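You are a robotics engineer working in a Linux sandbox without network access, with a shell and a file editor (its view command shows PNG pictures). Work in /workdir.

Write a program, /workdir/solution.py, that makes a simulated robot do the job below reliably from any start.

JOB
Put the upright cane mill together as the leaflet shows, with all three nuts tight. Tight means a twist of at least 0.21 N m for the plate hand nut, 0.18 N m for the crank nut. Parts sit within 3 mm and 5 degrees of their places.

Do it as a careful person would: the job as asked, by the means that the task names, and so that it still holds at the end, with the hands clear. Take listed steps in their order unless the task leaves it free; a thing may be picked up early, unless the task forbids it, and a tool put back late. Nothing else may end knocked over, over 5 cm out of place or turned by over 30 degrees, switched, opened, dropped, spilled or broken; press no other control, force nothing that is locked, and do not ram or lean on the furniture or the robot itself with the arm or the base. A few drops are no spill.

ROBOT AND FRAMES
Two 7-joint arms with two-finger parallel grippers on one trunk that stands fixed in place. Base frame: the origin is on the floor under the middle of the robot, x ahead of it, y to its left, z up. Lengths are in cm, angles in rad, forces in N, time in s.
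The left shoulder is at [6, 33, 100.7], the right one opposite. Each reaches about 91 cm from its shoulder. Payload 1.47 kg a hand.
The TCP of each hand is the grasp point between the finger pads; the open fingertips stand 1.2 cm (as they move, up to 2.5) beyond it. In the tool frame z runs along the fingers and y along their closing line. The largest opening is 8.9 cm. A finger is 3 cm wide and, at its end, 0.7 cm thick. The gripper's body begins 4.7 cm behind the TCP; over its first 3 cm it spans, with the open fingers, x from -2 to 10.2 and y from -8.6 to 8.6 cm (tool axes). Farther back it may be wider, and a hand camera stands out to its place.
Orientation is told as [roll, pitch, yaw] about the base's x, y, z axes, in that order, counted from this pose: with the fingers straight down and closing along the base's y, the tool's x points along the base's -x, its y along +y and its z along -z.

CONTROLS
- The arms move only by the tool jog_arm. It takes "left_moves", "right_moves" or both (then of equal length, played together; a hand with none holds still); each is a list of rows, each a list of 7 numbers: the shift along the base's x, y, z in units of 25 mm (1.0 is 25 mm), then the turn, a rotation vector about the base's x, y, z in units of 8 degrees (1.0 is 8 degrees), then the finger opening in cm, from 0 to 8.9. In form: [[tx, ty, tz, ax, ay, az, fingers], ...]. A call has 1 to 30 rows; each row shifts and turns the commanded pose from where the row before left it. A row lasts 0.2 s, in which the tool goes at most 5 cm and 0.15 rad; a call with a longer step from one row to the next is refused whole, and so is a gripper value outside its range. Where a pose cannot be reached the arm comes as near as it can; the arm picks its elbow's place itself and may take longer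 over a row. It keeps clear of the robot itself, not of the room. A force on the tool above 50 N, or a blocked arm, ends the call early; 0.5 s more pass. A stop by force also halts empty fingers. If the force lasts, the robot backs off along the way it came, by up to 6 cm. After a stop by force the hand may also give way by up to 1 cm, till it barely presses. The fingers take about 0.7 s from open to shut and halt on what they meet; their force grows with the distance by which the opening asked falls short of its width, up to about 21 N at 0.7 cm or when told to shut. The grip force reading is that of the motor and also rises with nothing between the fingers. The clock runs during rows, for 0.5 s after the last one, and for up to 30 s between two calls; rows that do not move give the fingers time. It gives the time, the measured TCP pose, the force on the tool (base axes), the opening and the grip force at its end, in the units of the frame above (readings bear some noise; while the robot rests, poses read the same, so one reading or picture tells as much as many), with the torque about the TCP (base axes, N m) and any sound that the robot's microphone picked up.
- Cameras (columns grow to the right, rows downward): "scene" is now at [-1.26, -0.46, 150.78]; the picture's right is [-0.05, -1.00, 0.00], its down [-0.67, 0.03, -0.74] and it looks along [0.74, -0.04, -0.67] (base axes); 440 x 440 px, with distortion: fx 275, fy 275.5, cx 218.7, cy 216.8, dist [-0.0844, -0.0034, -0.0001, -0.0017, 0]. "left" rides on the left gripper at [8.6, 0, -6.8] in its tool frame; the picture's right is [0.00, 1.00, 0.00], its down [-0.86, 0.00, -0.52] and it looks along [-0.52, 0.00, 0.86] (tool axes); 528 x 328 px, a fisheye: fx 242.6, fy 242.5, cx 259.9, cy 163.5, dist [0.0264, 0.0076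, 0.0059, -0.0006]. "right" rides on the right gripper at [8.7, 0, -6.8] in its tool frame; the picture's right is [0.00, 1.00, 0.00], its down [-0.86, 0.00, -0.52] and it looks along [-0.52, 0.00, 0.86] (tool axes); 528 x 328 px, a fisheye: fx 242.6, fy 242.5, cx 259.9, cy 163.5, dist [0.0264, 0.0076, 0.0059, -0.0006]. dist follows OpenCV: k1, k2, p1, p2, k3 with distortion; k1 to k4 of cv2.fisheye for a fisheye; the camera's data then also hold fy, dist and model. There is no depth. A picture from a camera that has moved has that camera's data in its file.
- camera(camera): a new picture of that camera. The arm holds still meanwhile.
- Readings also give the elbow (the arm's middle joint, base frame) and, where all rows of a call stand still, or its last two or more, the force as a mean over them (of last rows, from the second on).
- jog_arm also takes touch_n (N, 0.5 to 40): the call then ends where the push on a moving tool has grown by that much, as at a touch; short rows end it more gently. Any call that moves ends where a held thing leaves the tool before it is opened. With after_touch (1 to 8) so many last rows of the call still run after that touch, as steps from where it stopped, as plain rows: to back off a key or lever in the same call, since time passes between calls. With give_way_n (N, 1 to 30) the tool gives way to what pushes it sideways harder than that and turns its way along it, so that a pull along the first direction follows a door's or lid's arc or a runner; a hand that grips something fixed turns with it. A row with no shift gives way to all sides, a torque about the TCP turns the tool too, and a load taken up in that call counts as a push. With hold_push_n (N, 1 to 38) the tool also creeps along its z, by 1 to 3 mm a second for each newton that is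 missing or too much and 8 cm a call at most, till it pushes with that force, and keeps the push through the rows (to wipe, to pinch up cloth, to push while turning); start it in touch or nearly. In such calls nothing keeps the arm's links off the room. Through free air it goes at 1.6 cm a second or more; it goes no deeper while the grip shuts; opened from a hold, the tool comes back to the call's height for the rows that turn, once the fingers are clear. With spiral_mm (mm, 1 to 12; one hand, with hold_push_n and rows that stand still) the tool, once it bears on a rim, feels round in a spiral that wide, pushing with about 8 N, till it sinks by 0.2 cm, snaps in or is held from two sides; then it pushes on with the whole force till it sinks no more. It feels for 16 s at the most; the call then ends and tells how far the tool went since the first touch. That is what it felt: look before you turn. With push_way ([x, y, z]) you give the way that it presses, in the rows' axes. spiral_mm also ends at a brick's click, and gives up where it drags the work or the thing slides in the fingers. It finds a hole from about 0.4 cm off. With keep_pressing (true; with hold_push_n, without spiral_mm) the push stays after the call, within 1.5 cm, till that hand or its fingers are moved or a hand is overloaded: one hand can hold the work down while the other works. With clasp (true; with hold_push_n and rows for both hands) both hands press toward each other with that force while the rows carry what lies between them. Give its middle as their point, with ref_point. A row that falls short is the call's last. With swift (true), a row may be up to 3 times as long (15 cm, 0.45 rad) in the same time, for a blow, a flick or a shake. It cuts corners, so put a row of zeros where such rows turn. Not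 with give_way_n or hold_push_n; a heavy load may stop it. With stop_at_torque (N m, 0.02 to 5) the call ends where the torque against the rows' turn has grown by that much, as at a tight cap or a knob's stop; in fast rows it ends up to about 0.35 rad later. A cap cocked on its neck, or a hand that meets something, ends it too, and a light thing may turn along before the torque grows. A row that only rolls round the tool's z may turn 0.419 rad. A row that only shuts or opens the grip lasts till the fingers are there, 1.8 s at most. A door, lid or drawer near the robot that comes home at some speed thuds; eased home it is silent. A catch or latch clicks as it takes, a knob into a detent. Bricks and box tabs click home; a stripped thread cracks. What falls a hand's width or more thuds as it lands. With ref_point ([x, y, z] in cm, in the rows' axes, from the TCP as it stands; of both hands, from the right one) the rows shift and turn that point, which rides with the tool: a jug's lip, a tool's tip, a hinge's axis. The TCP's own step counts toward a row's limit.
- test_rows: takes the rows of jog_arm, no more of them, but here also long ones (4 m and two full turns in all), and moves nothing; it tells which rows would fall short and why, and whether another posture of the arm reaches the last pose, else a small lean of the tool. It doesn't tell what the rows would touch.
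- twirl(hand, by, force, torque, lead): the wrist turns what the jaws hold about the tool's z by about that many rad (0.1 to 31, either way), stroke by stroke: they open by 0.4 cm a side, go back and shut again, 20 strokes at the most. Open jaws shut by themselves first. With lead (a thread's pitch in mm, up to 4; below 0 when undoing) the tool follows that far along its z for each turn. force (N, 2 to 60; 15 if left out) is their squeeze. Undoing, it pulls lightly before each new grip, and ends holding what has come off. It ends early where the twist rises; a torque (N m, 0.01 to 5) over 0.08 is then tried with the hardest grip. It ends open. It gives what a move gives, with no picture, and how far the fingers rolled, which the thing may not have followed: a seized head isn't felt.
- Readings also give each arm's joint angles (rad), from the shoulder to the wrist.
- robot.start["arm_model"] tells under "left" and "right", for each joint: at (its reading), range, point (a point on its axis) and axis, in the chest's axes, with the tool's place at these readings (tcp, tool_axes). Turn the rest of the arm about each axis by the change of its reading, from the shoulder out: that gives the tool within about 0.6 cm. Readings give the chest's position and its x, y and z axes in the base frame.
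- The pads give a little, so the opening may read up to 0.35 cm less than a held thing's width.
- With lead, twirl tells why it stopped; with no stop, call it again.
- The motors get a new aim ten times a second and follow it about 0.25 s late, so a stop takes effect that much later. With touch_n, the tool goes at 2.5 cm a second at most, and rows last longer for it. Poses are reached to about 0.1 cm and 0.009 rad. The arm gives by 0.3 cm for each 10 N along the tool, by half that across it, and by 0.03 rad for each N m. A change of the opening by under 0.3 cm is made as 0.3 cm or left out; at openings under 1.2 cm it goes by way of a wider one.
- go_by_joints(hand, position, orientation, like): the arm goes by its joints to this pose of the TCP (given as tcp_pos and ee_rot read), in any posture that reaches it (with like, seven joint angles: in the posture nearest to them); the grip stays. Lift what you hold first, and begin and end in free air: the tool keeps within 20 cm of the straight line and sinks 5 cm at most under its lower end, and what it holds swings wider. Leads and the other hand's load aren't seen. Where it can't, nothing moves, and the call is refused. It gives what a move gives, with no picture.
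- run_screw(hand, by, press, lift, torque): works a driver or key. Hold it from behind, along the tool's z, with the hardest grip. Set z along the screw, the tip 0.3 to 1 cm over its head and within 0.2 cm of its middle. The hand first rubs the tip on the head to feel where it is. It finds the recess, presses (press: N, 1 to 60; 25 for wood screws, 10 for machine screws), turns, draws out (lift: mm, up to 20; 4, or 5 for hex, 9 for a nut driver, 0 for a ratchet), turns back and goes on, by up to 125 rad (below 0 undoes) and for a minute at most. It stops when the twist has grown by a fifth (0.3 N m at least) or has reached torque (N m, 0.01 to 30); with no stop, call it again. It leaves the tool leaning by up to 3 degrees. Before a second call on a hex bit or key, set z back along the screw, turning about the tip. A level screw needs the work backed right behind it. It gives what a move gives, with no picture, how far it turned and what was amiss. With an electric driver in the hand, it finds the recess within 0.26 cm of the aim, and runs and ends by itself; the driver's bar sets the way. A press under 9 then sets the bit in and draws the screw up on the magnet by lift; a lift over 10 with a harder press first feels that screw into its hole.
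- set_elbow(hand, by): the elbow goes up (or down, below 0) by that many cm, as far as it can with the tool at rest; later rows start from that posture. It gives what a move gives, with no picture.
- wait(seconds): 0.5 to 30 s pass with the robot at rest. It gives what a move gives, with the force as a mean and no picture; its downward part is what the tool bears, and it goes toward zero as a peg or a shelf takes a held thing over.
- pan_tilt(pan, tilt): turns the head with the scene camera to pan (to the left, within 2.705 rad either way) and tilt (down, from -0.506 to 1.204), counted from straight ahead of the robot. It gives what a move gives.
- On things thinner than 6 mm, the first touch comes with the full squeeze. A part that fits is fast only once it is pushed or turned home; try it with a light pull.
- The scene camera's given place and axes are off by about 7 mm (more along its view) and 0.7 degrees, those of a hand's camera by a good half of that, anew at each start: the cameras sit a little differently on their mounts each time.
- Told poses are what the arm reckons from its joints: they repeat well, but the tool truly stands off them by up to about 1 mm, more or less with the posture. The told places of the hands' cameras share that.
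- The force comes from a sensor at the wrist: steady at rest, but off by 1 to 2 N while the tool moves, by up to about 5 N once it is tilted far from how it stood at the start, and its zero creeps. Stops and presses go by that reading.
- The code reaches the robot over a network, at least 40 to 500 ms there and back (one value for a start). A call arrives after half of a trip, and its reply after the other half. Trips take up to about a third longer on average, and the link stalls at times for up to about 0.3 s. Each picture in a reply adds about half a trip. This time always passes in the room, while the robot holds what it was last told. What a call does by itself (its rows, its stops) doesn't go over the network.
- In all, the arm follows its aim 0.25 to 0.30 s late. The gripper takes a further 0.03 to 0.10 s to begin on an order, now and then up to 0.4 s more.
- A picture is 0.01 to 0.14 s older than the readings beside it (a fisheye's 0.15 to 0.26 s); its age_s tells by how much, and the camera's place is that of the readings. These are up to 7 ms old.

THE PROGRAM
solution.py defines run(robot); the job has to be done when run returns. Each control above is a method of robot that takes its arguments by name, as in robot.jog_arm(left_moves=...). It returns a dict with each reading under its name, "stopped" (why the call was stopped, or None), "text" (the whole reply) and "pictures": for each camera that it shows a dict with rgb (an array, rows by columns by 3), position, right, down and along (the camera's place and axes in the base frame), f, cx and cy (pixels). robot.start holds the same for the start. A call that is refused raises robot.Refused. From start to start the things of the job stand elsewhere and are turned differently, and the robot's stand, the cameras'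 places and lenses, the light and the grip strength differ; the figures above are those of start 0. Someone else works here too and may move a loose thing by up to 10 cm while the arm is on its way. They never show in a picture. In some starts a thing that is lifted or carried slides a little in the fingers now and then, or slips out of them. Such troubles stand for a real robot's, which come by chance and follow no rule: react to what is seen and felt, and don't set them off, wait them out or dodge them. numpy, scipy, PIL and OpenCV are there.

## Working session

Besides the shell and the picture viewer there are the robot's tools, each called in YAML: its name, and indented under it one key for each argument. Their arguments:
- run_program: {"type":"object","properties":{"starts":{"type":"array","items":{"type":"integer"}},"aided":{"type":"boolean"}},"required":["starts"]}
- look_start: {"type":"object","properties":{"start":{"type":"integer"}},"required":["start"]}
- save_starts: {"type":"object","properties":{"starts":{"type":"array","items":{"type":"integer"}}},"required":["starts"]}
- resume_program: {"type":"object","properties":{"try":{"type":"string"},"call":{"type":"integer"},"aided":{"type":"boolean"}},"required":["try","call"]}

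Start 0 reads:
t: 0.0
left_tcp_pos: [41.93, 19.71, 104.12]
left_ee_rot: [0.004, -0.002, -0.002]
left_contact_force: [0.0, 0.0, 0.0]
left_ft_torque: [0.0, 0.0, 0.0]
left_width: 8.88
left_grip_force: 0.1
left_joint angles: [1.41, -0.538, -0.838, 2.138, -0.4, 1.398, -2.423]
left_elbow: [7.89, 45.5, 127.7]
right_tcp_pos: [41.87, -19.67, 105.72]
right_ee_rot: [-0.004, -0.002, 0.0]
right_contact_force: [0.0, 0.0, 0.0]
right_ft_torque: [0.0, 0.0, 0.0]
right_width: 8.88
right_grip_force: 0.1
right_joint angles: [1.417, -0.538, -0.826, 2.094, -0.393, 1.443, -2.419]
right_elbow: [7.99, -45.38, 127.7]
chest position: [-0.0, -0.0, 100.7]
chest axes: [[1.0, 0.0, 0.0], [0.0, 1.0, 0.0], [0.0, 0.0, 1.0]]
head pan, tilt: [-0.051, 0.735]
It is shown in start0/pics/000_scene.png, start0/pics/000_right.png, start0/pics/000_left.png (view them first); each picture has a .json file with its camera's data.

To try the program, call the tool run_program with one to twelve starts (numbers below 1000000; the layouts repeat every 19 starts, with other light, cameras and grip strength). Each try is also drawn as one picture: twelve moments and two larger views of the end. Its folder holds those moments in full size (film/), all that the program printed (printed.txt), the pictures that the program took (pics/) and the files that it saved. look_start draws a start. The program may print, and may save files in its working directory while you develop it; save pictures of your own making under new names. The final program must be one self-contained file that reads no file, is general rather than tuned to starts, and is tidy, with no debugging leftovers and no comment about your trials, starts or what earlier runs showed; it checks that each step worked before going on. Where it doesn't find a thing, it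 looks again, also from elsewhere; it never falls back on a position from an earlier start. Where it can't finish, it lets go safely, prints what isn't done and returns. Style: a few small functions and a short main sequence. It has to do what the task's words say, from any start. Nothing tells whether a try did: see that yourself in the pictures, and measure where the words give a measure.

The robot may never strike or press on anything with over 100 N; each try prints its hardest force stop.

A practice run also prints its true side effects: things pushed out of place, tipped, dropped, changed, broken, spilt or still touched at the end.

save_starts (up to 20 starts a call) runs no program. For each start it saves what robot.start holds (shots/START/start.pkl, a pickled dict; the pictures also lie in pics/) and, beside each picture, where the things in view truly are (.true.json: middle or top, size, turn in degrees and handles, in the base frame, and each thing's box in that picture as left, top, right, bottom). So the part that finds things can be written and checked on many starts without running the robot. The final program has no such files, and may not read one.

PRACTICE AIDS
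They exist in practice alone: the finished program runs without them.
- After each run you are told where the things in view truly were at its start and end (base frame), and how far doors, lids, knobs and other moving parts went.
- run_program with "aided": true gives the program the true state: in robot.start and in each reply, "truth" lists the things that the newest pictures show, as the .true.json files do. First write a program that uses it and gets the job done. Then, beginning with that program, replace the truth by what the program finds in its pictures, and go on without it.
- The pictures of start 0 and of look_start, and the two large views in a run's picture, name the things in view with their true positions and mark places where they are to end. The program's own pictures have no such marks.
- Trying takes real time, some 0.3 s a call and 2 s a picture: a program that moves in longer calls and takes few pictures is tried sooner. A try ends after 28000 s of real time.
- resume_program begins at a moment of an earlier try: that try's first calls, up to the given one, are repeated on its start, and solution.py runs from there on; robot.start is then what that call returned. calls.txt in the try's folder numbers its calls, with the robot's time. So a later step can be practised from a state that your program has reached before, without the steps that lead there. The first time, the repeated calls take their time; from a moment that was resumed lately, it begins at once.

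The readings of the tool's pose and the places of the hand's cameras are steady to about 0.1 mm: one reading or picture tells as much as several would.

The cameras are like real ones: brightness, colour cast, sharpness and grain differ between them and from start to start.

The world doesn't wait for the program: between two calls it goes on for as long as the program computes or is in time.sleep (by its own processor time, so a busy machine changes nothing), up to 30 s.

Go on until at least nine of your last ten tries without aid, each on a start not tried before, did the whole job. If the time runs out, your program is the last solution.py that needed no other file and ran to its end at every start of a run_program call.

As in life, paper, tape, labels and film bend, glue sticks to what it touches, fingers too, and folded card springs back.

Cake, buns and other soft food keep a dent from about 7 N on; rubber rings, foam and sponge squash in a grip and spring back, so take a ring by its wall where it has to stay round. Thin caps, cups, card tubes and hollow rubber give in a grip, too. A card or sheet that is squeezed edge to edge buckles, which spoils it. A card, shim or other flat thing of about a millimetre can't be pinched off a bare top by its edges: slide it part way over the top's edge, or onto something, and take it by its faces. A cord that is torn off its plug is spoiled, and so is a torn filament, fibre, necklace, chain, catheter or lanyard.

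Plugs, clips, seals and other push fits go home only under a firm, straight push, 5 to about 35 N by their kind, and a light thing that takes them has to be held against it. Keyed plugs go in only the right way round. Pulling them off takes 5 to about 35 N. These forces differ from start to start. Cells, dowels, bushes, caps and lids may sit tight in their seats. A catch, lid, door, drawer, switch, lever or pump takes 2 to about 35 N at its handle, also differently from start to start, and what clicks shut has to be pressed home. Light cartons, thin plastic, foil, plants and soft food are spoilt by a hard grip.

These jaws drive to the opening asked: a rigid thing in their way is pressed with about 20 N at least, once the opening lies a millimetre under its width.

```bash
cd /workdir && ls -laR . | head -50 && for f in start0/pics/*.json; do echo $f; cat $f; echo; done; nproc; free -g; python3 -c "import cv2, scipy, numpy; print(cv2.__version__, scipy.__version__, numpy.__version__)"
```

```text
.:
total 16
drwxr-xr-x  4 agent agent 4096 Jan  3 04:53 .
drwxr-xr-x 22 root  root  4096 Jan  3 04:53 ..
drwxr-xr-x  2 agent agent 4096 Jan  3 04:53 pics
drwxr-xr-x  3 agent agent 4096 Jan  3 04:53 start0

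./pics:
total 8
drwxr-xr-x 2 agent agent 4096 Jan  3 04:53 .
drwxr-xr-x 4 agent agent 4096 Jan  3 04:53 ..

./start0:
total 12
drwxr-xr-x 3 agent agent 4096 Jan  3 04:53 .
drwxr-xr-x 4 agent agent 4096 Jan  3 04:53 ..
drwxr-xr-x 2 agent agent 4096 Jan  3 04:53 pics

./start0/pics:
total 788
drwxr-xr-x 2 agent agent   4096 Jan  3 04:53 .
drwxr-xr-x 3 agent agent   4096 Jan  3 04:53 ..
-rw-r--r-- 1 agent agent    269 Jan  1  1970 000_left.json
-rw-r--r-- 1 agent agent 268014 Jan  1  1970 000_left.png
-rw-r--r-- 1 agent agent    270 Jan  1  1970 000_right.json
-rw-r--r-- 1 agent agent 243331 Jan  1  1970 000_right.png
-rw-r--r-- 1 agent agent    278 Jan  1  1970 000_scene.json
-rw-r--r-- 1 agent agent 266875 Jan  1  1970 000_scene.png
start0/pics/000_left.json
{"position": [33.29, 19.81, 110.91], "right": [0.0026, 1.0, 0.0023], "down": [0.8563, -0.0034, 0.5164], "along": [0.5164, 0.0006, -0.8563], "f": 242.6, "cx": 259.9, "cy": 163.5, "fy": 242.5, "dist": [0.0264, 0.0076, 0.0059, -0.0006], "model": "fisheye", "age_s": 0.184}
start0/pics/000_right.json
{"position": [33.19, -19.6, 112.52], "right": [0.0016, 1.0, -0.0048], "down": [0.8561, 0.0011, 0.5168], "along": [0.5168, -0.0049, -0.8561], "f": 242.6, "cx": 259.9, "cy": 163.5, "fy": 242.5, "dist": [0.0264, 0.0076, 0.0059, -0.0006], "model": "fisheye", "age_s": 0.212}
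start0/pics/000_scene.json
{"position": [-1.26, -0.46, 150.78], "right": [-0.0514, -0.9987, 0.0], "down": [-0.6696, 0.0345, -0.7419], "along": [0.7409, -0.0381, -0.6705], "f": 275.0, "cx": 218.7, "cy": 216.8, "fy": 275.5, "dist": [-0.0844, -0.0034, -0.0001, -0.0017, 0], "model": "radial", "age_s": 0.035}
2
               total        used        free      shared  buff/cache   available
Mem:               3           0           3           0           0           3
Swap:              0           0           0
4.12.0 1.16.1 2.3.5
```

View /workdir/start0/pics/000_scene.png

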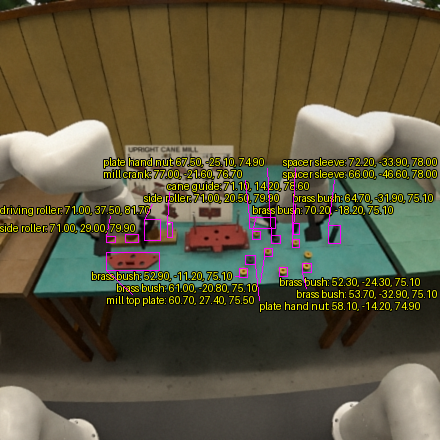

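View /workdir/start0/pics/000_right.png

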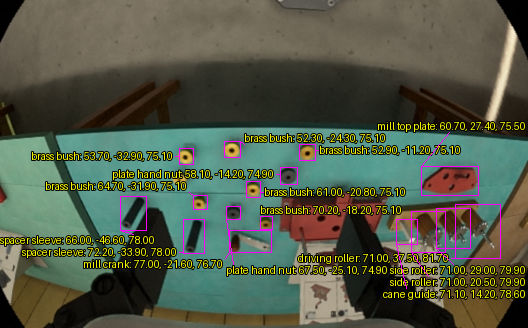

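View /workdir/start0/pics/000_left.png

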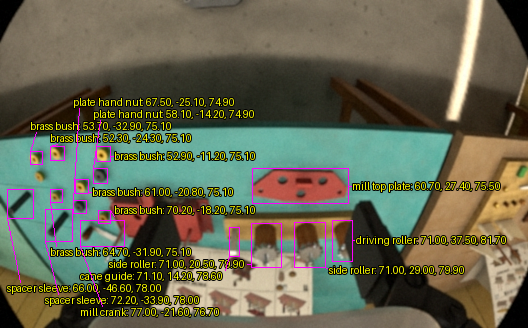

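save_starts:
  starts: [0,1,2,3,4,5,6,7,8,9,10,11,12,13,14,15,16,17,18]

```text
shots/0: start.pkl, pics/000_scene.true.json, pics/000_right.true.json, pics/000_left.true.json
shots/1: start.pkl, pics/000_scene.true.json, pics/000_right.true.json, pics/000_left.true.json
shots/2: start.pkl, pics/000_scene.true.json, pics/000_right.true.json, pics/000_left.true.json
shots/3: start.pkl, pics/000_scene.true.json, pics/000_right.true.json, pics/000_left.true.json
shots/4: start.pkl, pics/000_scene.true.json, pics/000_right.true.json, pics/000_left.true.json
shots/5: start.pkl, pics/000_scene.true.json, pics/000_right.true.json, pics/000_left.true.json
shots/6: start.pkl, pics/000_scene.true.json, pics/000_right.true.json, pics/000_left.true.json
shots/7: start.pkl, pics/000_scene.true.json, pics/000_right.true.json, pics/000_left.true.json
shots/8: start.pkl, pics/000_scene.true.json, pics/000_right.true.json, pics/000_left.true.json
shots/9: start.pkl, pics/000_scene.true.json, pics/000_right.true.json, pics/000_left.true.json
shots/10: start.pkl, pics/000_scene.true.json, pics/000_right.true.json, pics/000_left.true.json
shots/11: start.pkl, pics/000_scene.true.json, pics/000_right.true.json, pics/000_left.true.json
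shots/12: start.pkl, pics/000_scene.true.json, pics/000_right.true.json, pics/000_left.true.json
shots/13: start.pkl, pics/000_scene.true.json, pics/000_right.true.json, pics/000_left.true.json
shots/14: start.pkl, pics/000_scene.true.json, pics/000_right.true.json, pics/000_left.true.json
shots/15: start.pkl, pics/000_scene.true.json, pics/000_right.true.json, pics/000_left.true.json
shots/16: start.pkl, pics/000_scene.true.json, pics/000_right.true.json, pics/000_left.true.json
shots/17: start.pkl, pics/000_scene.true.json, pics/000_right.true.json, pics/000_left.true.json
shots/18: start.pkl, pics/000_scene.true.json, pics/000_right.true.json, pics/000_left.true.json
```

```bash
cd /workdir && ls -R shots/0; cat shots/0/pics/000_scene.true.json; echo; python3 -c "
import pickle
s=pickle.load(open('shots/0/start.pkl','rb'))
for k,v in s.items():
    if k=='pictures':
        for c,p in v.items(): print(c,{a:(b if a!='rgb' else b.shape) for a,b in p.items()})
    else: print(k,':',v)
"
```

```text
shots/0:
pics
start.pkl

shots/0/pics:
000_left.json
000_left.png
000_left.true.json
000_right.json
000_right.png
000_right.true.json
000_scene.json
000_scene.png
000_scene.true.json
{"time_s": 0.0, "things": [{"name": "brass bush", "centre": [52.9, -11.2, 75.1], "size": [2.7, 2.6, 2.2], "yaw": -80.0, "tilt": 0, "foot_top_z": [74.0, 76.2], "box": [239, 268, 247, 277]}, {"name": "brass bush", "centre": [52.3, -24.3, 75.1], "size": [2.7, 2.6, 2.2], "yaw": -90.0, "tilt": 0, "foot_top_z": [74.0, 76.2], "box": [279, 267, 287, 276]}, {"name": "brass bush", "centre": [53.7, -32.9, 75.1], "size": [2.7, 2.6, 2.2], "yaw": -89.0, "tilt": 0, "foot_top_z": [74.0, 76.2], "box": [302, 263, 311, 272]}, {"name": "brass bush", "centre": [70.2, -18.2, 75.1], "size": [2.7, 2.6, 2.2], "yaw": -93.0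, "tilt": 0, "foot_top_z": [74.0, 76.2], "box": [252, 231, 260, 239]}, {"name": "brass bush", "centre": [61.0, -20.8, 75.1], "size": [2.7, 2.6, 2.2], "yaw": -92.0, "tilt": 0, "foot_top_z": [74.0, 76.2], "box": [264, 248, 272, 256]}, {"name": "brass bush", "centre": [64.7, -31.9, 75.1], "size": [2.7, 2.6, 2.2], "yaw": -90.0, "tilt": 0, "foot_top_z": [74.0, 76.2], "box": [292, 239, 299, 247]}, {"name": "driving roller", "centre": [71.0, 37.5, 81.7], "size": [5.4, 5.3, 14.8], "yaw": -90.0, "tilt": 0, "foot_top_z": [74.3, 89.1], "box": [106, 236, 115, 242]}, {"name": "side roller", "centre": [71.0, 29.0, 79.9], "size": [5.4, 5.3, 11.1], "yaw": -90.0, "tilt": 0, "foot_top_z": [74.3, 85.4], "box": [125, 234, 138, 242]}, {"name": "side roller", "centre": [71.0, 20.5, 79.9], "size": [5.4, 5.3, 11.1], "yaw": -90.0, "tilt": 0, "foot_top_z": [74.3, 85.4], "box": [144, 219, 160, 240]}, {"name": "cane guide", "centre": [71.1, 14.2, 78.6], "size": [1.3, 1.5, 7.8], "yaw": -90.0, "tilt": 0, "foot_top_z": [74.7, 82.5], "box": [167, 222, 172, 237]}, {"name": "spacer sleeve", "centre": [66.0, -46.6, 78.0], "size": [2.2, 2.2, 8.0], "yaw": -72.0, "tilt": 0, "foot_top_z": [74.0, 82.0], "box": [328, 225, 340, 243]}, {"name": "spacer sleeve", "centre": [72.2, -33.9, 78.0], "size": [2.2, 2.2, 8.0], "yaw": -100.0, "tilt": 0, "foot_top_z": [74.0, 82.0], "box": [292, 223, 299, 234]}, {"name": "mill top plate", "centre": [60.7, 27.4, 75.5], "size": [18.6, 7.1, 3.0], "yaw": -92.0, "tilt": 0, "foot_top_z": [74.0, 77.0], "box": [106, 252, 159, 270]}, {"name": "mill crank", "centre": [77.0, -21.6, 76.7], "size": [10.3, 2.4, 5.4], "yaw": -121.0, "tilt": 0, "foot_top_z": [74.0, 79.4], "box": [249, 217, 275, 228]}, {"name": "plate hand nut", "centre": [58.1, -14.2, 74.9], "size": [3.0, 3.0, 1.9], "yaw": -68.0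, "tilt": 0, "foot_top_z": [74.0, 75.9], "box": [245, 255, 255, 264]}, {"name": "plate hand nut", "centre": [67.5, -25.1, 74.9], "size": [3.0, 3.0, 1.9], "yaw": -121.0, "tilt": 0, "foot_top_z": [74.0, 75.9], "box": [271, 235, 280, 243]}]}
stopped : None
text : t: 0.0
left_tcp_pos: [41.93, 19.71, 104.12]
left_ee_rot: [0.004, -0.002, -0.002]
left_contact_force: [0.0, 0.0, 0.0]
left_ft_torque: [0.0, 0.0, 0.0]
left_width: 8.88
left_grip_force: 0.1
left_joint angles: [1.41, -0.538, -0.838, 2.138, -0.4, 1.398, -2.423]
left_elbow: [7.89, 45.5, 127.7]
right_tcp_pos: [41.87, -19.67, 105.72]
right_ee_rot: [-0.004, -0.002, 0.0]
right_contact_force: [0.0, 0.0, 0.0]
right_ft_torque: [0.0, 0.0, 0.0]
right_width: 8.88
right_grip_force: 0.1
right_joint angles: [1.417, -0.538, -0.826, 2.094, -0.393, 1.443, -2.419]
right_elbow: [7.99, -45.38, 127.7]
chest position: [-0.0, -0.0, 100.7]
chest axes: [[1.0, 0.0, 0.0], [0.0, 1.0, 0.0], [0.0, 0.0, 1.0]]
head pan, tilt: [-0.051, 0.735]
t : 0.0
left_tcp_pos : [41.93, 19.71, 104.12]
left_ee_rot : [0.004, -0.002, -0.002]
left_contact_force : [0.0, 0.0, 0.0]
left_ft_torque : [0.0, 0.0, 0.0]
left_width : 8.88
left_grip_force : 0.1
left_joint angles : [1.41, -0.538, -0.838, 2.138, -0.4, 1.398, -2.423]
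left_elbow : [7.89, 45.5, 127.7]
right_tcp_pos : [41.87, -19.67, 105.72]
right_ee_rot : [-0.004, -0.002, 0.0]
right_contact_force : [0.0, 0.0, 0.0]
right_ft_torque : [0.0, 0.0, 0.0]
right_width : 8.88
right_grip_force : 0.1
right_joint angles : [1.417, -0.538, -0.826, 2.094, -0.393, 1.443, -2.419]
right_elbow : [7.99, -45.38, 127.7]
chest position : [-0.0, -0.0, 100.7]
chest axes : [[1.0, 0.0, 0.0], [0.0, 1.0, 0.0], [0.0, 0.0, 1.0]]
head pan, tilt : [-0.051, 0.735]
scene {'position': array([ -1.26,  -0.46, 150.78]), 'right': array([-0.0514, -0.9987,  0.    ]), 'down': array([-0.6696,  0.0345, -0.7419]), 'along': array([ 0.7409, -0.0381, -0.6705]), 'f': 275.0, 'cx': 218.7, 'cy': 216.8, 'fy': 275.5, 'dist': array([-0.0844, -0.0034, -0.0001, -0.0017,  0.    ]), 'model': 'radial', 'age_s': 0.035, 'rgb': (440, 440, 3)}
right {'position': array([ 33.19, -19.6 , 112.52]), 'right': array([ 0.0016,  1.    , -0.0048]), 'down': array([0.8561, 0.0011, 0.5168]), 'along': array([ 0.5168, -0.0049, -0.8561]), 'f': 242.6, 'cx': 259.9, 'cy': 163.5, 'fy': 242.5, 'dist': array([ 0.0264,  0.0076,  0.0059, -0.0006]), 'model': 'fisheye', 'age_s': 0.212, 'rgb': (328, 528, 3)}
left {'position': array([ 33.29,  19.81, 110.91]), 'right': array([0.0026, 1.    , 0.0023]), 'down': array([ 0.8563, -0.0034,  0.5164]), 'along': array([ 5.164e-01,  6.000e-04, -8.563e-01]), 'f': 242.6, 'cx': 259.9, 'cy': 163.5, 'fy': 242.5, 'dist': array([ 0.0264,  0.0076,  0.0059, -0.0006]), 'model': 'fisheye', 'age_s': 0.184, 'rgb': (328, 528, 3)}
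arm_model : {'left': {'at': [1.40935, -0.53756, -0.83758, 2.13785, -0.39933, 1.39871, -2.42287], 'range': [[-3.05433, 3.05433], [-2.02458, 2.05949], [-3.05433, 3.05433], [-0.05236, 3.15905], [-3.05433, 3.05433], [-1.65806, 3.10669], [-3.05433, 3.05433]], 'point': [[6.0, 33.0, 0.0], [6.0, 33.0, 0.0], [3.59, 47.81, 25.17], [7.92, 45.46, 26.97], [36.2, 24.66, 28.11], [36.2, 24.66, 28.11], [41.92, 19.67, 18.4]], 'axis': [[0.0, 0.0, -1.0], [0.987, 0.1607, 0.0], [0.0823, -0.5054, -0.859], [0.5579, 0.7375, -0.3805], [-0.7408, 0.6493, 0.1723], [0.6595, 0.7517, 0.0028], [-0.001, -0.0028, 1.0]], 'slides': [False, False, False, False, False, False, False], 'tcp': [41.93, 19.71, 3.42], 'tool_axes': [[-1.0, 0.0015, -0.001], [0.0015, 1.0, 0.0028], [0.001, 0.0028, -1.0]]}, 'right': {'at': [1.41773, -0.53791, -0.82537, 2.09387, -0.3934, 1.44426, -2.41938], 'range': [[-3.05433, 3.05433], [-2.02458, 2.05949], [-3.05433, 3.05433], [-0.05236, 3.15905], [-3.05433, 3.05433], [-1.65806, 3.10669], [-3.05433, 3.05433]], 'point': [[6.0, -33.0, 0.0], [6.0, -33.0, 0.0], [3.71, -47.83, 25.16], [7.99, -45.4, 26.99], [36.14, -24.58, 29.71], [36.14, -24.58, 29.71], [41.86, -19.61, 20.0]], 'axis': [[0.0, 0.0, 1.0], [-0.9883, 0.1524, 0.0], [-0.0781, -0.5063, 0.8588], [-0.5742, 0.7271, 0.3764], [0.745, 0.6546, -0.128], [-0.6604, 0.7509, -0.0041], [0.0013, -0.0043, -1.0]], 'slides': [False, False, False, False, False, False, False], 'tcp': [41.88, -19.67, 5.02], 'tool_axes': [[-1.0, 0.0008, -0.0013], [0.0008, 1.0, -0.0043], [0.0013, -0.0043, -1.0]]}}
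```

```bash
cd /workdir && cat > summ.py <<'E'
import json,glob
for s in range(19):
    seen={}
    for c in ['scene','left','right']:
        for t in json.load(open(f'shots/{s}/pics/000_{c}.true.json'))['things']:
            seen[(t['name'],tuple(t['centre']))]=t
    print('start',s)
    for k,t in sorted(seen.items()):
        print('  ',t['name'],t['centre'],t['size'],t['yaw'],t['tilt'],t['foot_top_z'],{a:b for a,b in t.items() if a not in('name','centre','size','yaw','tilt','foot_top_z','box')} or '')
E
python3 summ.py | head -130
python3 -c "
from PIL import Image
ims=[Image.open(f'shots/{s}/pics/000_scene.png').crop((40,120,400,320)).resize((720,400),Image.LANCZOS) for s in range(8)]
W=Image.new('RGB',(1440,1600))
for i,m in enumerate(ims): W.paste(m,((i%2)*720,(i//2)*400))
W.save('m.png')"
```

```text
start 0
   brass bush [52.3, -24.3, 75.1] [2.7, 2.6, 2.2] -90.0 0 [74.0, 76.2] 
   brass bush [52.9, -11.2, 75.1] [2.7, 2.6, 2.2] -80.0 0 [74.0, 76.2] 
   brass bush [53.7, -32.9, 75.1] [2.7, 2.6, 2.2] -89.0 0 [74.0, 76.2] 
   brass bush [61.0, -20.8, 75.1] [2.7, 2.6, 2.2] -92.0 0 [74.0, 76.2] 
   brass bush [64.7, -31.9, 75.1] [2.7, 2.6, 2.2] -90.0 0 [74.0, 76.2] 
   brass bush [70.2, -18.2, 75.1] [2.7, 2.6, 2.2] -93.0 0 [74.0, 76.2] 
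   cane guide [71.1, 14.2, 78.6] [1.3, 1.5, 7.8] -90.0 0 [74.7, 82.5] 
   driving roller [71.0, 37.5, 81.7] [5.4, 5.3, 14.8] -90.0 0 [74.3, 89.1] 
   mill crank [77.0, -21.6, 76.7] [10.3, 2.4, 5.4] -121.0 0 [74.0, 79.4] 
   mill top plate [60.7, 27.4, 75.5] [18.6, 7.1, 3.0] -92.0 0 [74.0, 77.0] 
   plate hand nut [58.1, -14.2, 74.9] [3.0, 3.0, 1.9] -68.0 0 [74.0, 75.9] 
   plate hand nut [67.5, -25.1, 74.9] [3.0, 3.0, 1.9] -121.0 0 [74.0, 75.9] 
   side roller [71.0, 20.5, 79.9] [5.4, 5.3, 11.1] -90.0 0 [74.3, 85.4] 
   side roller [71.0, 29.0, 79.9] [5.4, 5.3, 11.1] -90.0 0 [74.3, 85.4] 
   spacer sleeve [66.0, -46.6, 78.0] [2.2, 2.2, 8.0] -72.0 0 [74.0, 82.0] 
   spacer sleeve [72.2, -33.9, 78.0] [2.2, 2.2, 8.0] -100.0 0 [74.0, 82.0] 
start 1
   brass bush [52.8, -30.8, 75.1] [2.7, 2.6, 2.2] -99.0 0 [74.0, 76.2] 
   brass bush [56.3, -24.1, 75.1] [2.7, 2.6, 2.2] -80.0 0 [74.0, 76.2] 
   brass bush [57.8, -29.3, 75.1] [2.7, 2.6, 2.2] -103.0 0 [74.0, 76.2] 
   brass bush [61.2, -16.3, 75.1] [2.7, 2.6, 2.2] -75.0 0 [74.0, 76.2] 
   brass bush [64.0, -24.2, 75.1] [2.7, 2.6, 2.2] -85.0 0 [74.0, 76.2] 
   brass bush [65.2, -37.6, 75.1] [2.7, 2.6, 2.2] -70.0 0 [74.0, 76.2] 
   cane guide [71.1, 14.2, 78.6] [1.3, 1.5, 7.8] -90.0 0 [74.7, 82.5] 
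   driving roller [71.0, 37.5, 81.7] [5.4, 5.3, 14.8] -90.0 0 [74.3, 89.1] 
   mill crank [79.9, -26.6, 76.7] [10.3, 2.4, 5.4] -98.0 0 [74.0, 79.4] 
   mill top plate [60.1, 24.0, 75.5] [18.6, 7.1, 3.0] -94.0 0 [74.0, 77.0] 
   plate hand nut [70.0, -23.6, 74.9] [3.0, 3.0, 1.9] -89.0 0 [74.0, 75.9] 
   plate hand nut [72.4, -31.1, 74.9] [3.0, 3.0, 1.9] -67.0 0 [74.0, 75.9] 
   side roller [71.0, 20.5, 79.9] [5.4, 5.3, 11.1] -90.0 0 [74.3, 85.4] 
   side roller [71.0, 29.0, 79.9] [5.4, 5.3, 11.1] -90.0 0 [74.3, 85.4] 
   spacer sleeve [52.1, -37.6, 78.0] [2.2, 2.2, 8.0] -87.0 0 [74.0, 82.0] 
   spacer sleeve [53.8, -41.9, 78.0] [2.2, 2.2, 8.0] -124.0 0 [74.0, 82.0] 
start 2
   brass bush [52.0, -34.4, 75.1] [2.7, 2.6, 2.2] -91.0 0 [74.0, 76.2] 
   brass bush [53.2, -13.4, 75.1] [2.7, 2.6, 2.2] -113.0 0 [74.0, 76.2] 
   brass bush [54.4, -29.6, 75.1] [2.7, 2.6, 2.2] -83.0 0 [74.0, 76.2] 
   brass bush [59.7, -14.1, 75.1] [2.7, 2.6, 2.2] -72.0 0 [74.0, 76.2] 
   brass bush [62.4, -26.2, 75.1] [2.7, 2.6, 2.2] -98.0 0 [74.0, 76.2] 
   brass bush [63.3, -31.3, 75.1] [2.7, 2.6, 2.2] -118.0 0 [74.0, 76.2] 
   cane guide [71.1, 14.2, 78.6] [1.3, 1.5, 7.8] -90.0 0 [74.7, 82.5] 
   driving roller [71.0, 37.5, 81.7] [5.4, 5.3, 14.8] -90.0 0 [74.3, 89.1] 
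   mill crank [79.9, -18.1, 76.7] [10.3, 2.4, 5.4] -61.0 0 [74.0, 79.4] 
   mill top plate [55.9, 24.5, 75.5] [18.6, 7.1, 3.0] -84.0 0 [74.0, 77.0] 
   plate hand nut [67.1, -20.8, 74.9] [3.0, 3.0, 1.9] -108.0 0 [74.0, 75.9] 
   plate hand nut [71.1, -30.4, 74.9] [3.0, 3.0, 1.9] -58.0 0 [74.0, 75.9] 
   side roller [71.0, 20.5, 79.9] [5.4, 5.3, 11.1] -90.0 0 [74.3, 85.4] 
   side roller [71.0, 29.0, 79.9] [5.4, 5.3, 11.1] -90.0 0 [74.3, 85.4] 
   spacer sleeve [57.6, -40.1, 78.0] [2.2, 2.2, 8.0] -121.0 0 [74.0, 82.0] 
   spacer sleeve [63.1, -45.2, 78.0] [2.2, 2.2, 8.0] -67.0 0 [74.0, 82.0] 
start 3
   brass bush [52.5, -32.4, 75.1] [2.7, 2.6, 2.2] -93.0 0 [74.0, 76.2] 
   brass bush [54.9, -22.2, 75.1] [2.7, 2.6, 2.2] -121.0 0 [74.0, 76.2] 
   brass bush [57.0, -16.9, 75.1] [2.7, 2.6, 2.2] -64.0 0 [74.0, 76.2] 
   brass bush [58.2, -34.5, 75.1] [2.7, 2.6, 2.2] -85.0 0 [74.0, 76.2] 
   brass bush [59.9, -23.5, 75.1] [2.7, 2.6, 2.2] -113.0 0 [74.0, 76.2] 
   brass bush [74.8, -32.3, 75.1] [2.7, 2.6, 2.2] -82.0 0 [74.0, 76.2] 
   cane guide [71.1, 14.2, 78.6] [1.3, 1.5, 7.8] -90.0 0 [74.7, 82.5] 
   driving roller [71.0, 37.5, 81.7] [5.4, 5.3, 14.8] -90.0 0 [74.3, 89.1] 
   mill crank [76.1, -23.3, 76.7] [10.3, 2.4, 5.4] -101.0 0 [74.0, 79.4] 
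   mill top plate [59.1, 19.6, 75.5] [18.6, 7.1, 3.0] -83.0 0 [74.0, 77.0] 
   plate hand nut [67.3, -25.9, 74.9] [3.0, 3.0, 1.9] -85.0 0 [74.0, 75.9] 
   plate hand nut [69.3, -19.9, 74.9] [3.0, 3.0, 1.9] -76.0 0 [74.0, 75.9] 
   side roller [71.0, 20.5, 79.9] [5.4, 5.3, 11.1] -90.0 0 [74.3, 85.4] 
   side roller [71.0, 29.0, 79.9] [5.4, 5.3, 11.1] -90.0 0 [74.3, 85.4] 
   spacer sleeve [56.2, -44.2, 78.0] [2.2, 2.2, 8.0] -67.0 0 [74.0, 82.0] 
   spacer sleeve [73.1, -43.2, 78.0] [2.2, 2.2, 8.0] -56.0 0 [74.0, 82.0] 
start 4
   brass bush [54.4, -14.8, 75.1] [2.7, 2.6, 2.2] -118.0 0 [74.0, 76.2] 
   brass bush [54.5, -25.3, 75.1] [2.7, 2.6, 2.2] -127.0 0 [74.0, 76.2] 
   brass bush [56.2, -35.2, 75.1] [2.7, 2.6, 2.2] -87.0 0 [74.0, 76.2] 
   brass bush [59.9, -12.7, 75.1] [2.7, 2.6, 2.2] -83.0 0 [74.0, 76.2] 
   brass bush [61.0, -33.2, 75.1] [2.7, 2.6, 2.2] -80.0 0 [74.0, 76.2] 
   brass bush [61.4, -27.4, 75.1] [2.7, 2.6, 2.2] -92.0 0 [74.0, 76.2] 
   cane guide [71.1, 14.2, 78.6] [1.3, 1.5, 7.8] -90.0 0 [74.7, 82.5] 
   driving roller [71.0, 37.5, 81.7] [5.4, 5.3, 14.8] -90.0 0 [74.3, 89.1] 
   mill crank [76.7, -31.3, 76.7] [10.3, 2.4, 5.4] -83.0 0 [74.0, 79.4] 
   mill top plate [58.3, 24.5, 75.5] [18.6, 7.1, 3.0] -92.0 0 [74.0, 77.0] 
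   plate hand nut [70.4, -19.4, 74.9] [3.0, 3.0, 1.9] -63.0 0 [74.0, 75.9] 
   plate hand nut [71.1, -29.2, 74.9] [3.0, 3.0, 1.9] -111.0 0 [74.0, 75.9] 
   side roller [71.0, 20.5, 79.9] [5.4, 5.3, 11.1] -90.0 0 [74.3, 85.4] 
   side roller [71.0, 29.0, 79.9] [5.4, 5.3, 11.1] -90.0 0 [74.3, 85.4] 
   spacer sleeve [52.2, -45.9, 78.0] [2.2, 2.2, 8.0] -94.0 0 [74.0, 82.0] 
   spacer sleeve [70.9, -35.6, 78.0] [2.2, 2.2, 8.0] -101.0 0 [74.0, 82.0] 
start 5
   brass bush [51.9, -30.1, 75.1] [2.7, 2.6, 2.2] -90.0 0 [74.0, 76.2] 
   brass bush [56.6, -26.2, 75.1] [2.7, 2.6, 2.2] -92.0 0 [74.0, 76.2] 
   brass bush [57.0, -9.8, 75.1] [2.7, 2.6, 2.2] -117.0 0 [74.0, 76.2] 
   brass bush [58.7, -18.0, 75.1] [2.7, 2.6, 2.2] -68.0 0 [74.0, 76.2] 
   brass bush [62.7, -23.1, 75.1] [2.7, 2.6, 2.2] -95.0 0 [74.0, 76.2] 
   brass bush [64.0, -31.7, 75.1] [2.7, 2.6, 2.2] -66.0 0 [74.0, 76.2] 
   cane guide [71.1, 14.2, 78.6] [1.3, 1.5, 7.8] -90.0 0 [74.7, 82.5] 
   driving roller [71.0, 37.5, 81.7] [5.4, 5.3, 14.8] -90.0 0 [74.3, 89.1] 
   mill crank [75.3, -26.9, 76.7] [10.3, 2.4, 5.4] -81.0 0 [74.0, 79.4] 
   mill top plate [56.7, 20.2, 75.5] [18.6, 7.1, 3.0] -90.0 0 [74.0, 77.0] 
   plate hand nut [69.3, -25.5, 74.9] [3.0, 3.0, 1.9] -122.0 0 [74.0, 75.9] 
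   plate hand nut [70.6, -18.3, 74.9] [3.0, 3.0, 1.9] -90.0 0 [74.0, 75.9] 
   side roller [71.0, 20.5, 79.9] [5.4, 5.3, 11.1] -90.0 0 [74.3, 85.4] 
   side roller [71.0, 29.0, 79.9] [5.4, 5.3, 11.1] -90.0 0 [74.3, 85.4] 
   spacer sleeve [56.7, -32.8, 78.0] [2.2, 2.2, 8.0] -64.0 0 [74.0, 82.0] 
   spacer sleeve [58.1, -41.3, 78.0] [2.2, 2.2, 8.0] -101.0 0 [74.0, 82.0] 
start 6
   brass bush [53.1, -36.8, 75.1] [2.7, 2.6, 2.2] -75.0 0 [74.0, 76.2] 
   brass bush [55.5, -23.7, 75.1] [2.7, 2.6, 2.2] -108.0 0 [74.0, 76.2] 
   brass bush [58.4, -16.1, 75.1] [2.7, 2.6, 2.2] -80.0 0 [74.0, 76.2] 
   brass bush [59.0, -37.4, 75.1] [2.7, 2.6, 2.2] -77.0 0 [74.0, 76.2] 
   brass bush [63.1, -25.1, 75.1] [2.7, 2.6, 2.2] -108.0 0 [74.0, 76.2] 
   brass bush [65.1, -19.5, 75.1] [2.7, 2.6, 2.2] -98.0 0 [74.0, 76.2] 
   cane guide [71.1, 14.2, 78.6] [1.3, 1.5, 7.8] -90.0 0 [74.7, 82.5] 
   driving roller [71.0, 37.5, 81.7] [5.4, 5.3, 14.8] -90.0 0 [74.3, 89.1] 
   mill crank [82.7, -28.6, 76.7] [10.3, 2.4, 5.4] -78.0 0 [74.0, 79.4] 
   mill top plate [58.9, 18.2, 75.5] [18.6, 7.1, 3.0] -66.0 0 [74.0, 77.0] 
   plate hand nut [74.2, -33.5, 74.9] [3.0, 3.0, 1.9] -107.0 0 [74.0, 75.9] 
   plate hand nut [82.6, -20.0, 74.9] [3.0, 3.0, 1.9] -92.0 0 [74.0, 75.9] 
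   side roller [71.0, 20.5, 79.9] [5.4, 5.3, 11.1] -90.0 0 [74.3, 85.4] 
   side roller [71.0, 29.0, 79.9] [5.4, 5.3, 11.1] -90.0 0 [74.3, 85.4] 
   spacer sleeve [53.0, -42.3, 78.0] [2.2, 2.2, 8.0] -98.0 0 [74.0, 82.0] 
   spacer sleeve [72.1, -42.9, 78.0] [2.2, 2.2, 8.0] -94.0 0 [74.0, 82.0] 
start 7
   brass bush [52.2, -36.8, 75.1] [2.7, 2.6, 2.2] -85.0 0 [74.0, 76.2] 
   brass bush [53.4, -29.8, 75.1] [2.7, 2.6, 2.2] -89.0 0 [74.0, 76.2] 
   brass bush [54.4, -18.3, 75.1] [2.7, 2.6, 2.2] -109.0 0 [74.0, 76.2] 
   brass bush [58.3, -24.1, 75.1] [2.7, 2.6, 2.2] -64.0 0 [74.0, 76.2] 
   brass bush [58.6, -35.1, 75.1] [2.7, 2.6, 2.2] -108.0 0 [74.0, 76.2] 
   brass bush [64.4, -23.6, 75.1] [2.7, 2.6, 2.2] -124.0 0 [74.0, 76.2] 
   cane guide [71.1, 14.2, 78.6] [1.3, 1.5, 7.8] -90.0 0 [74.7, 82.5] 
   driving roller [71.0, 37.5, 81.7] [5.4, 5.3, 14.8] -90.0 0 [74.3, 89.1] 
   mill crank [78.7, -27.7, 76.7] [10.3, 2.4, 5.4] -106.0 0 [74.0, 79.4] 
   mill top plate [60.1, 24.9, 75.5] [18.6, 7.1, 3.0] -99.0 0 [74.0, 77.0] 
```

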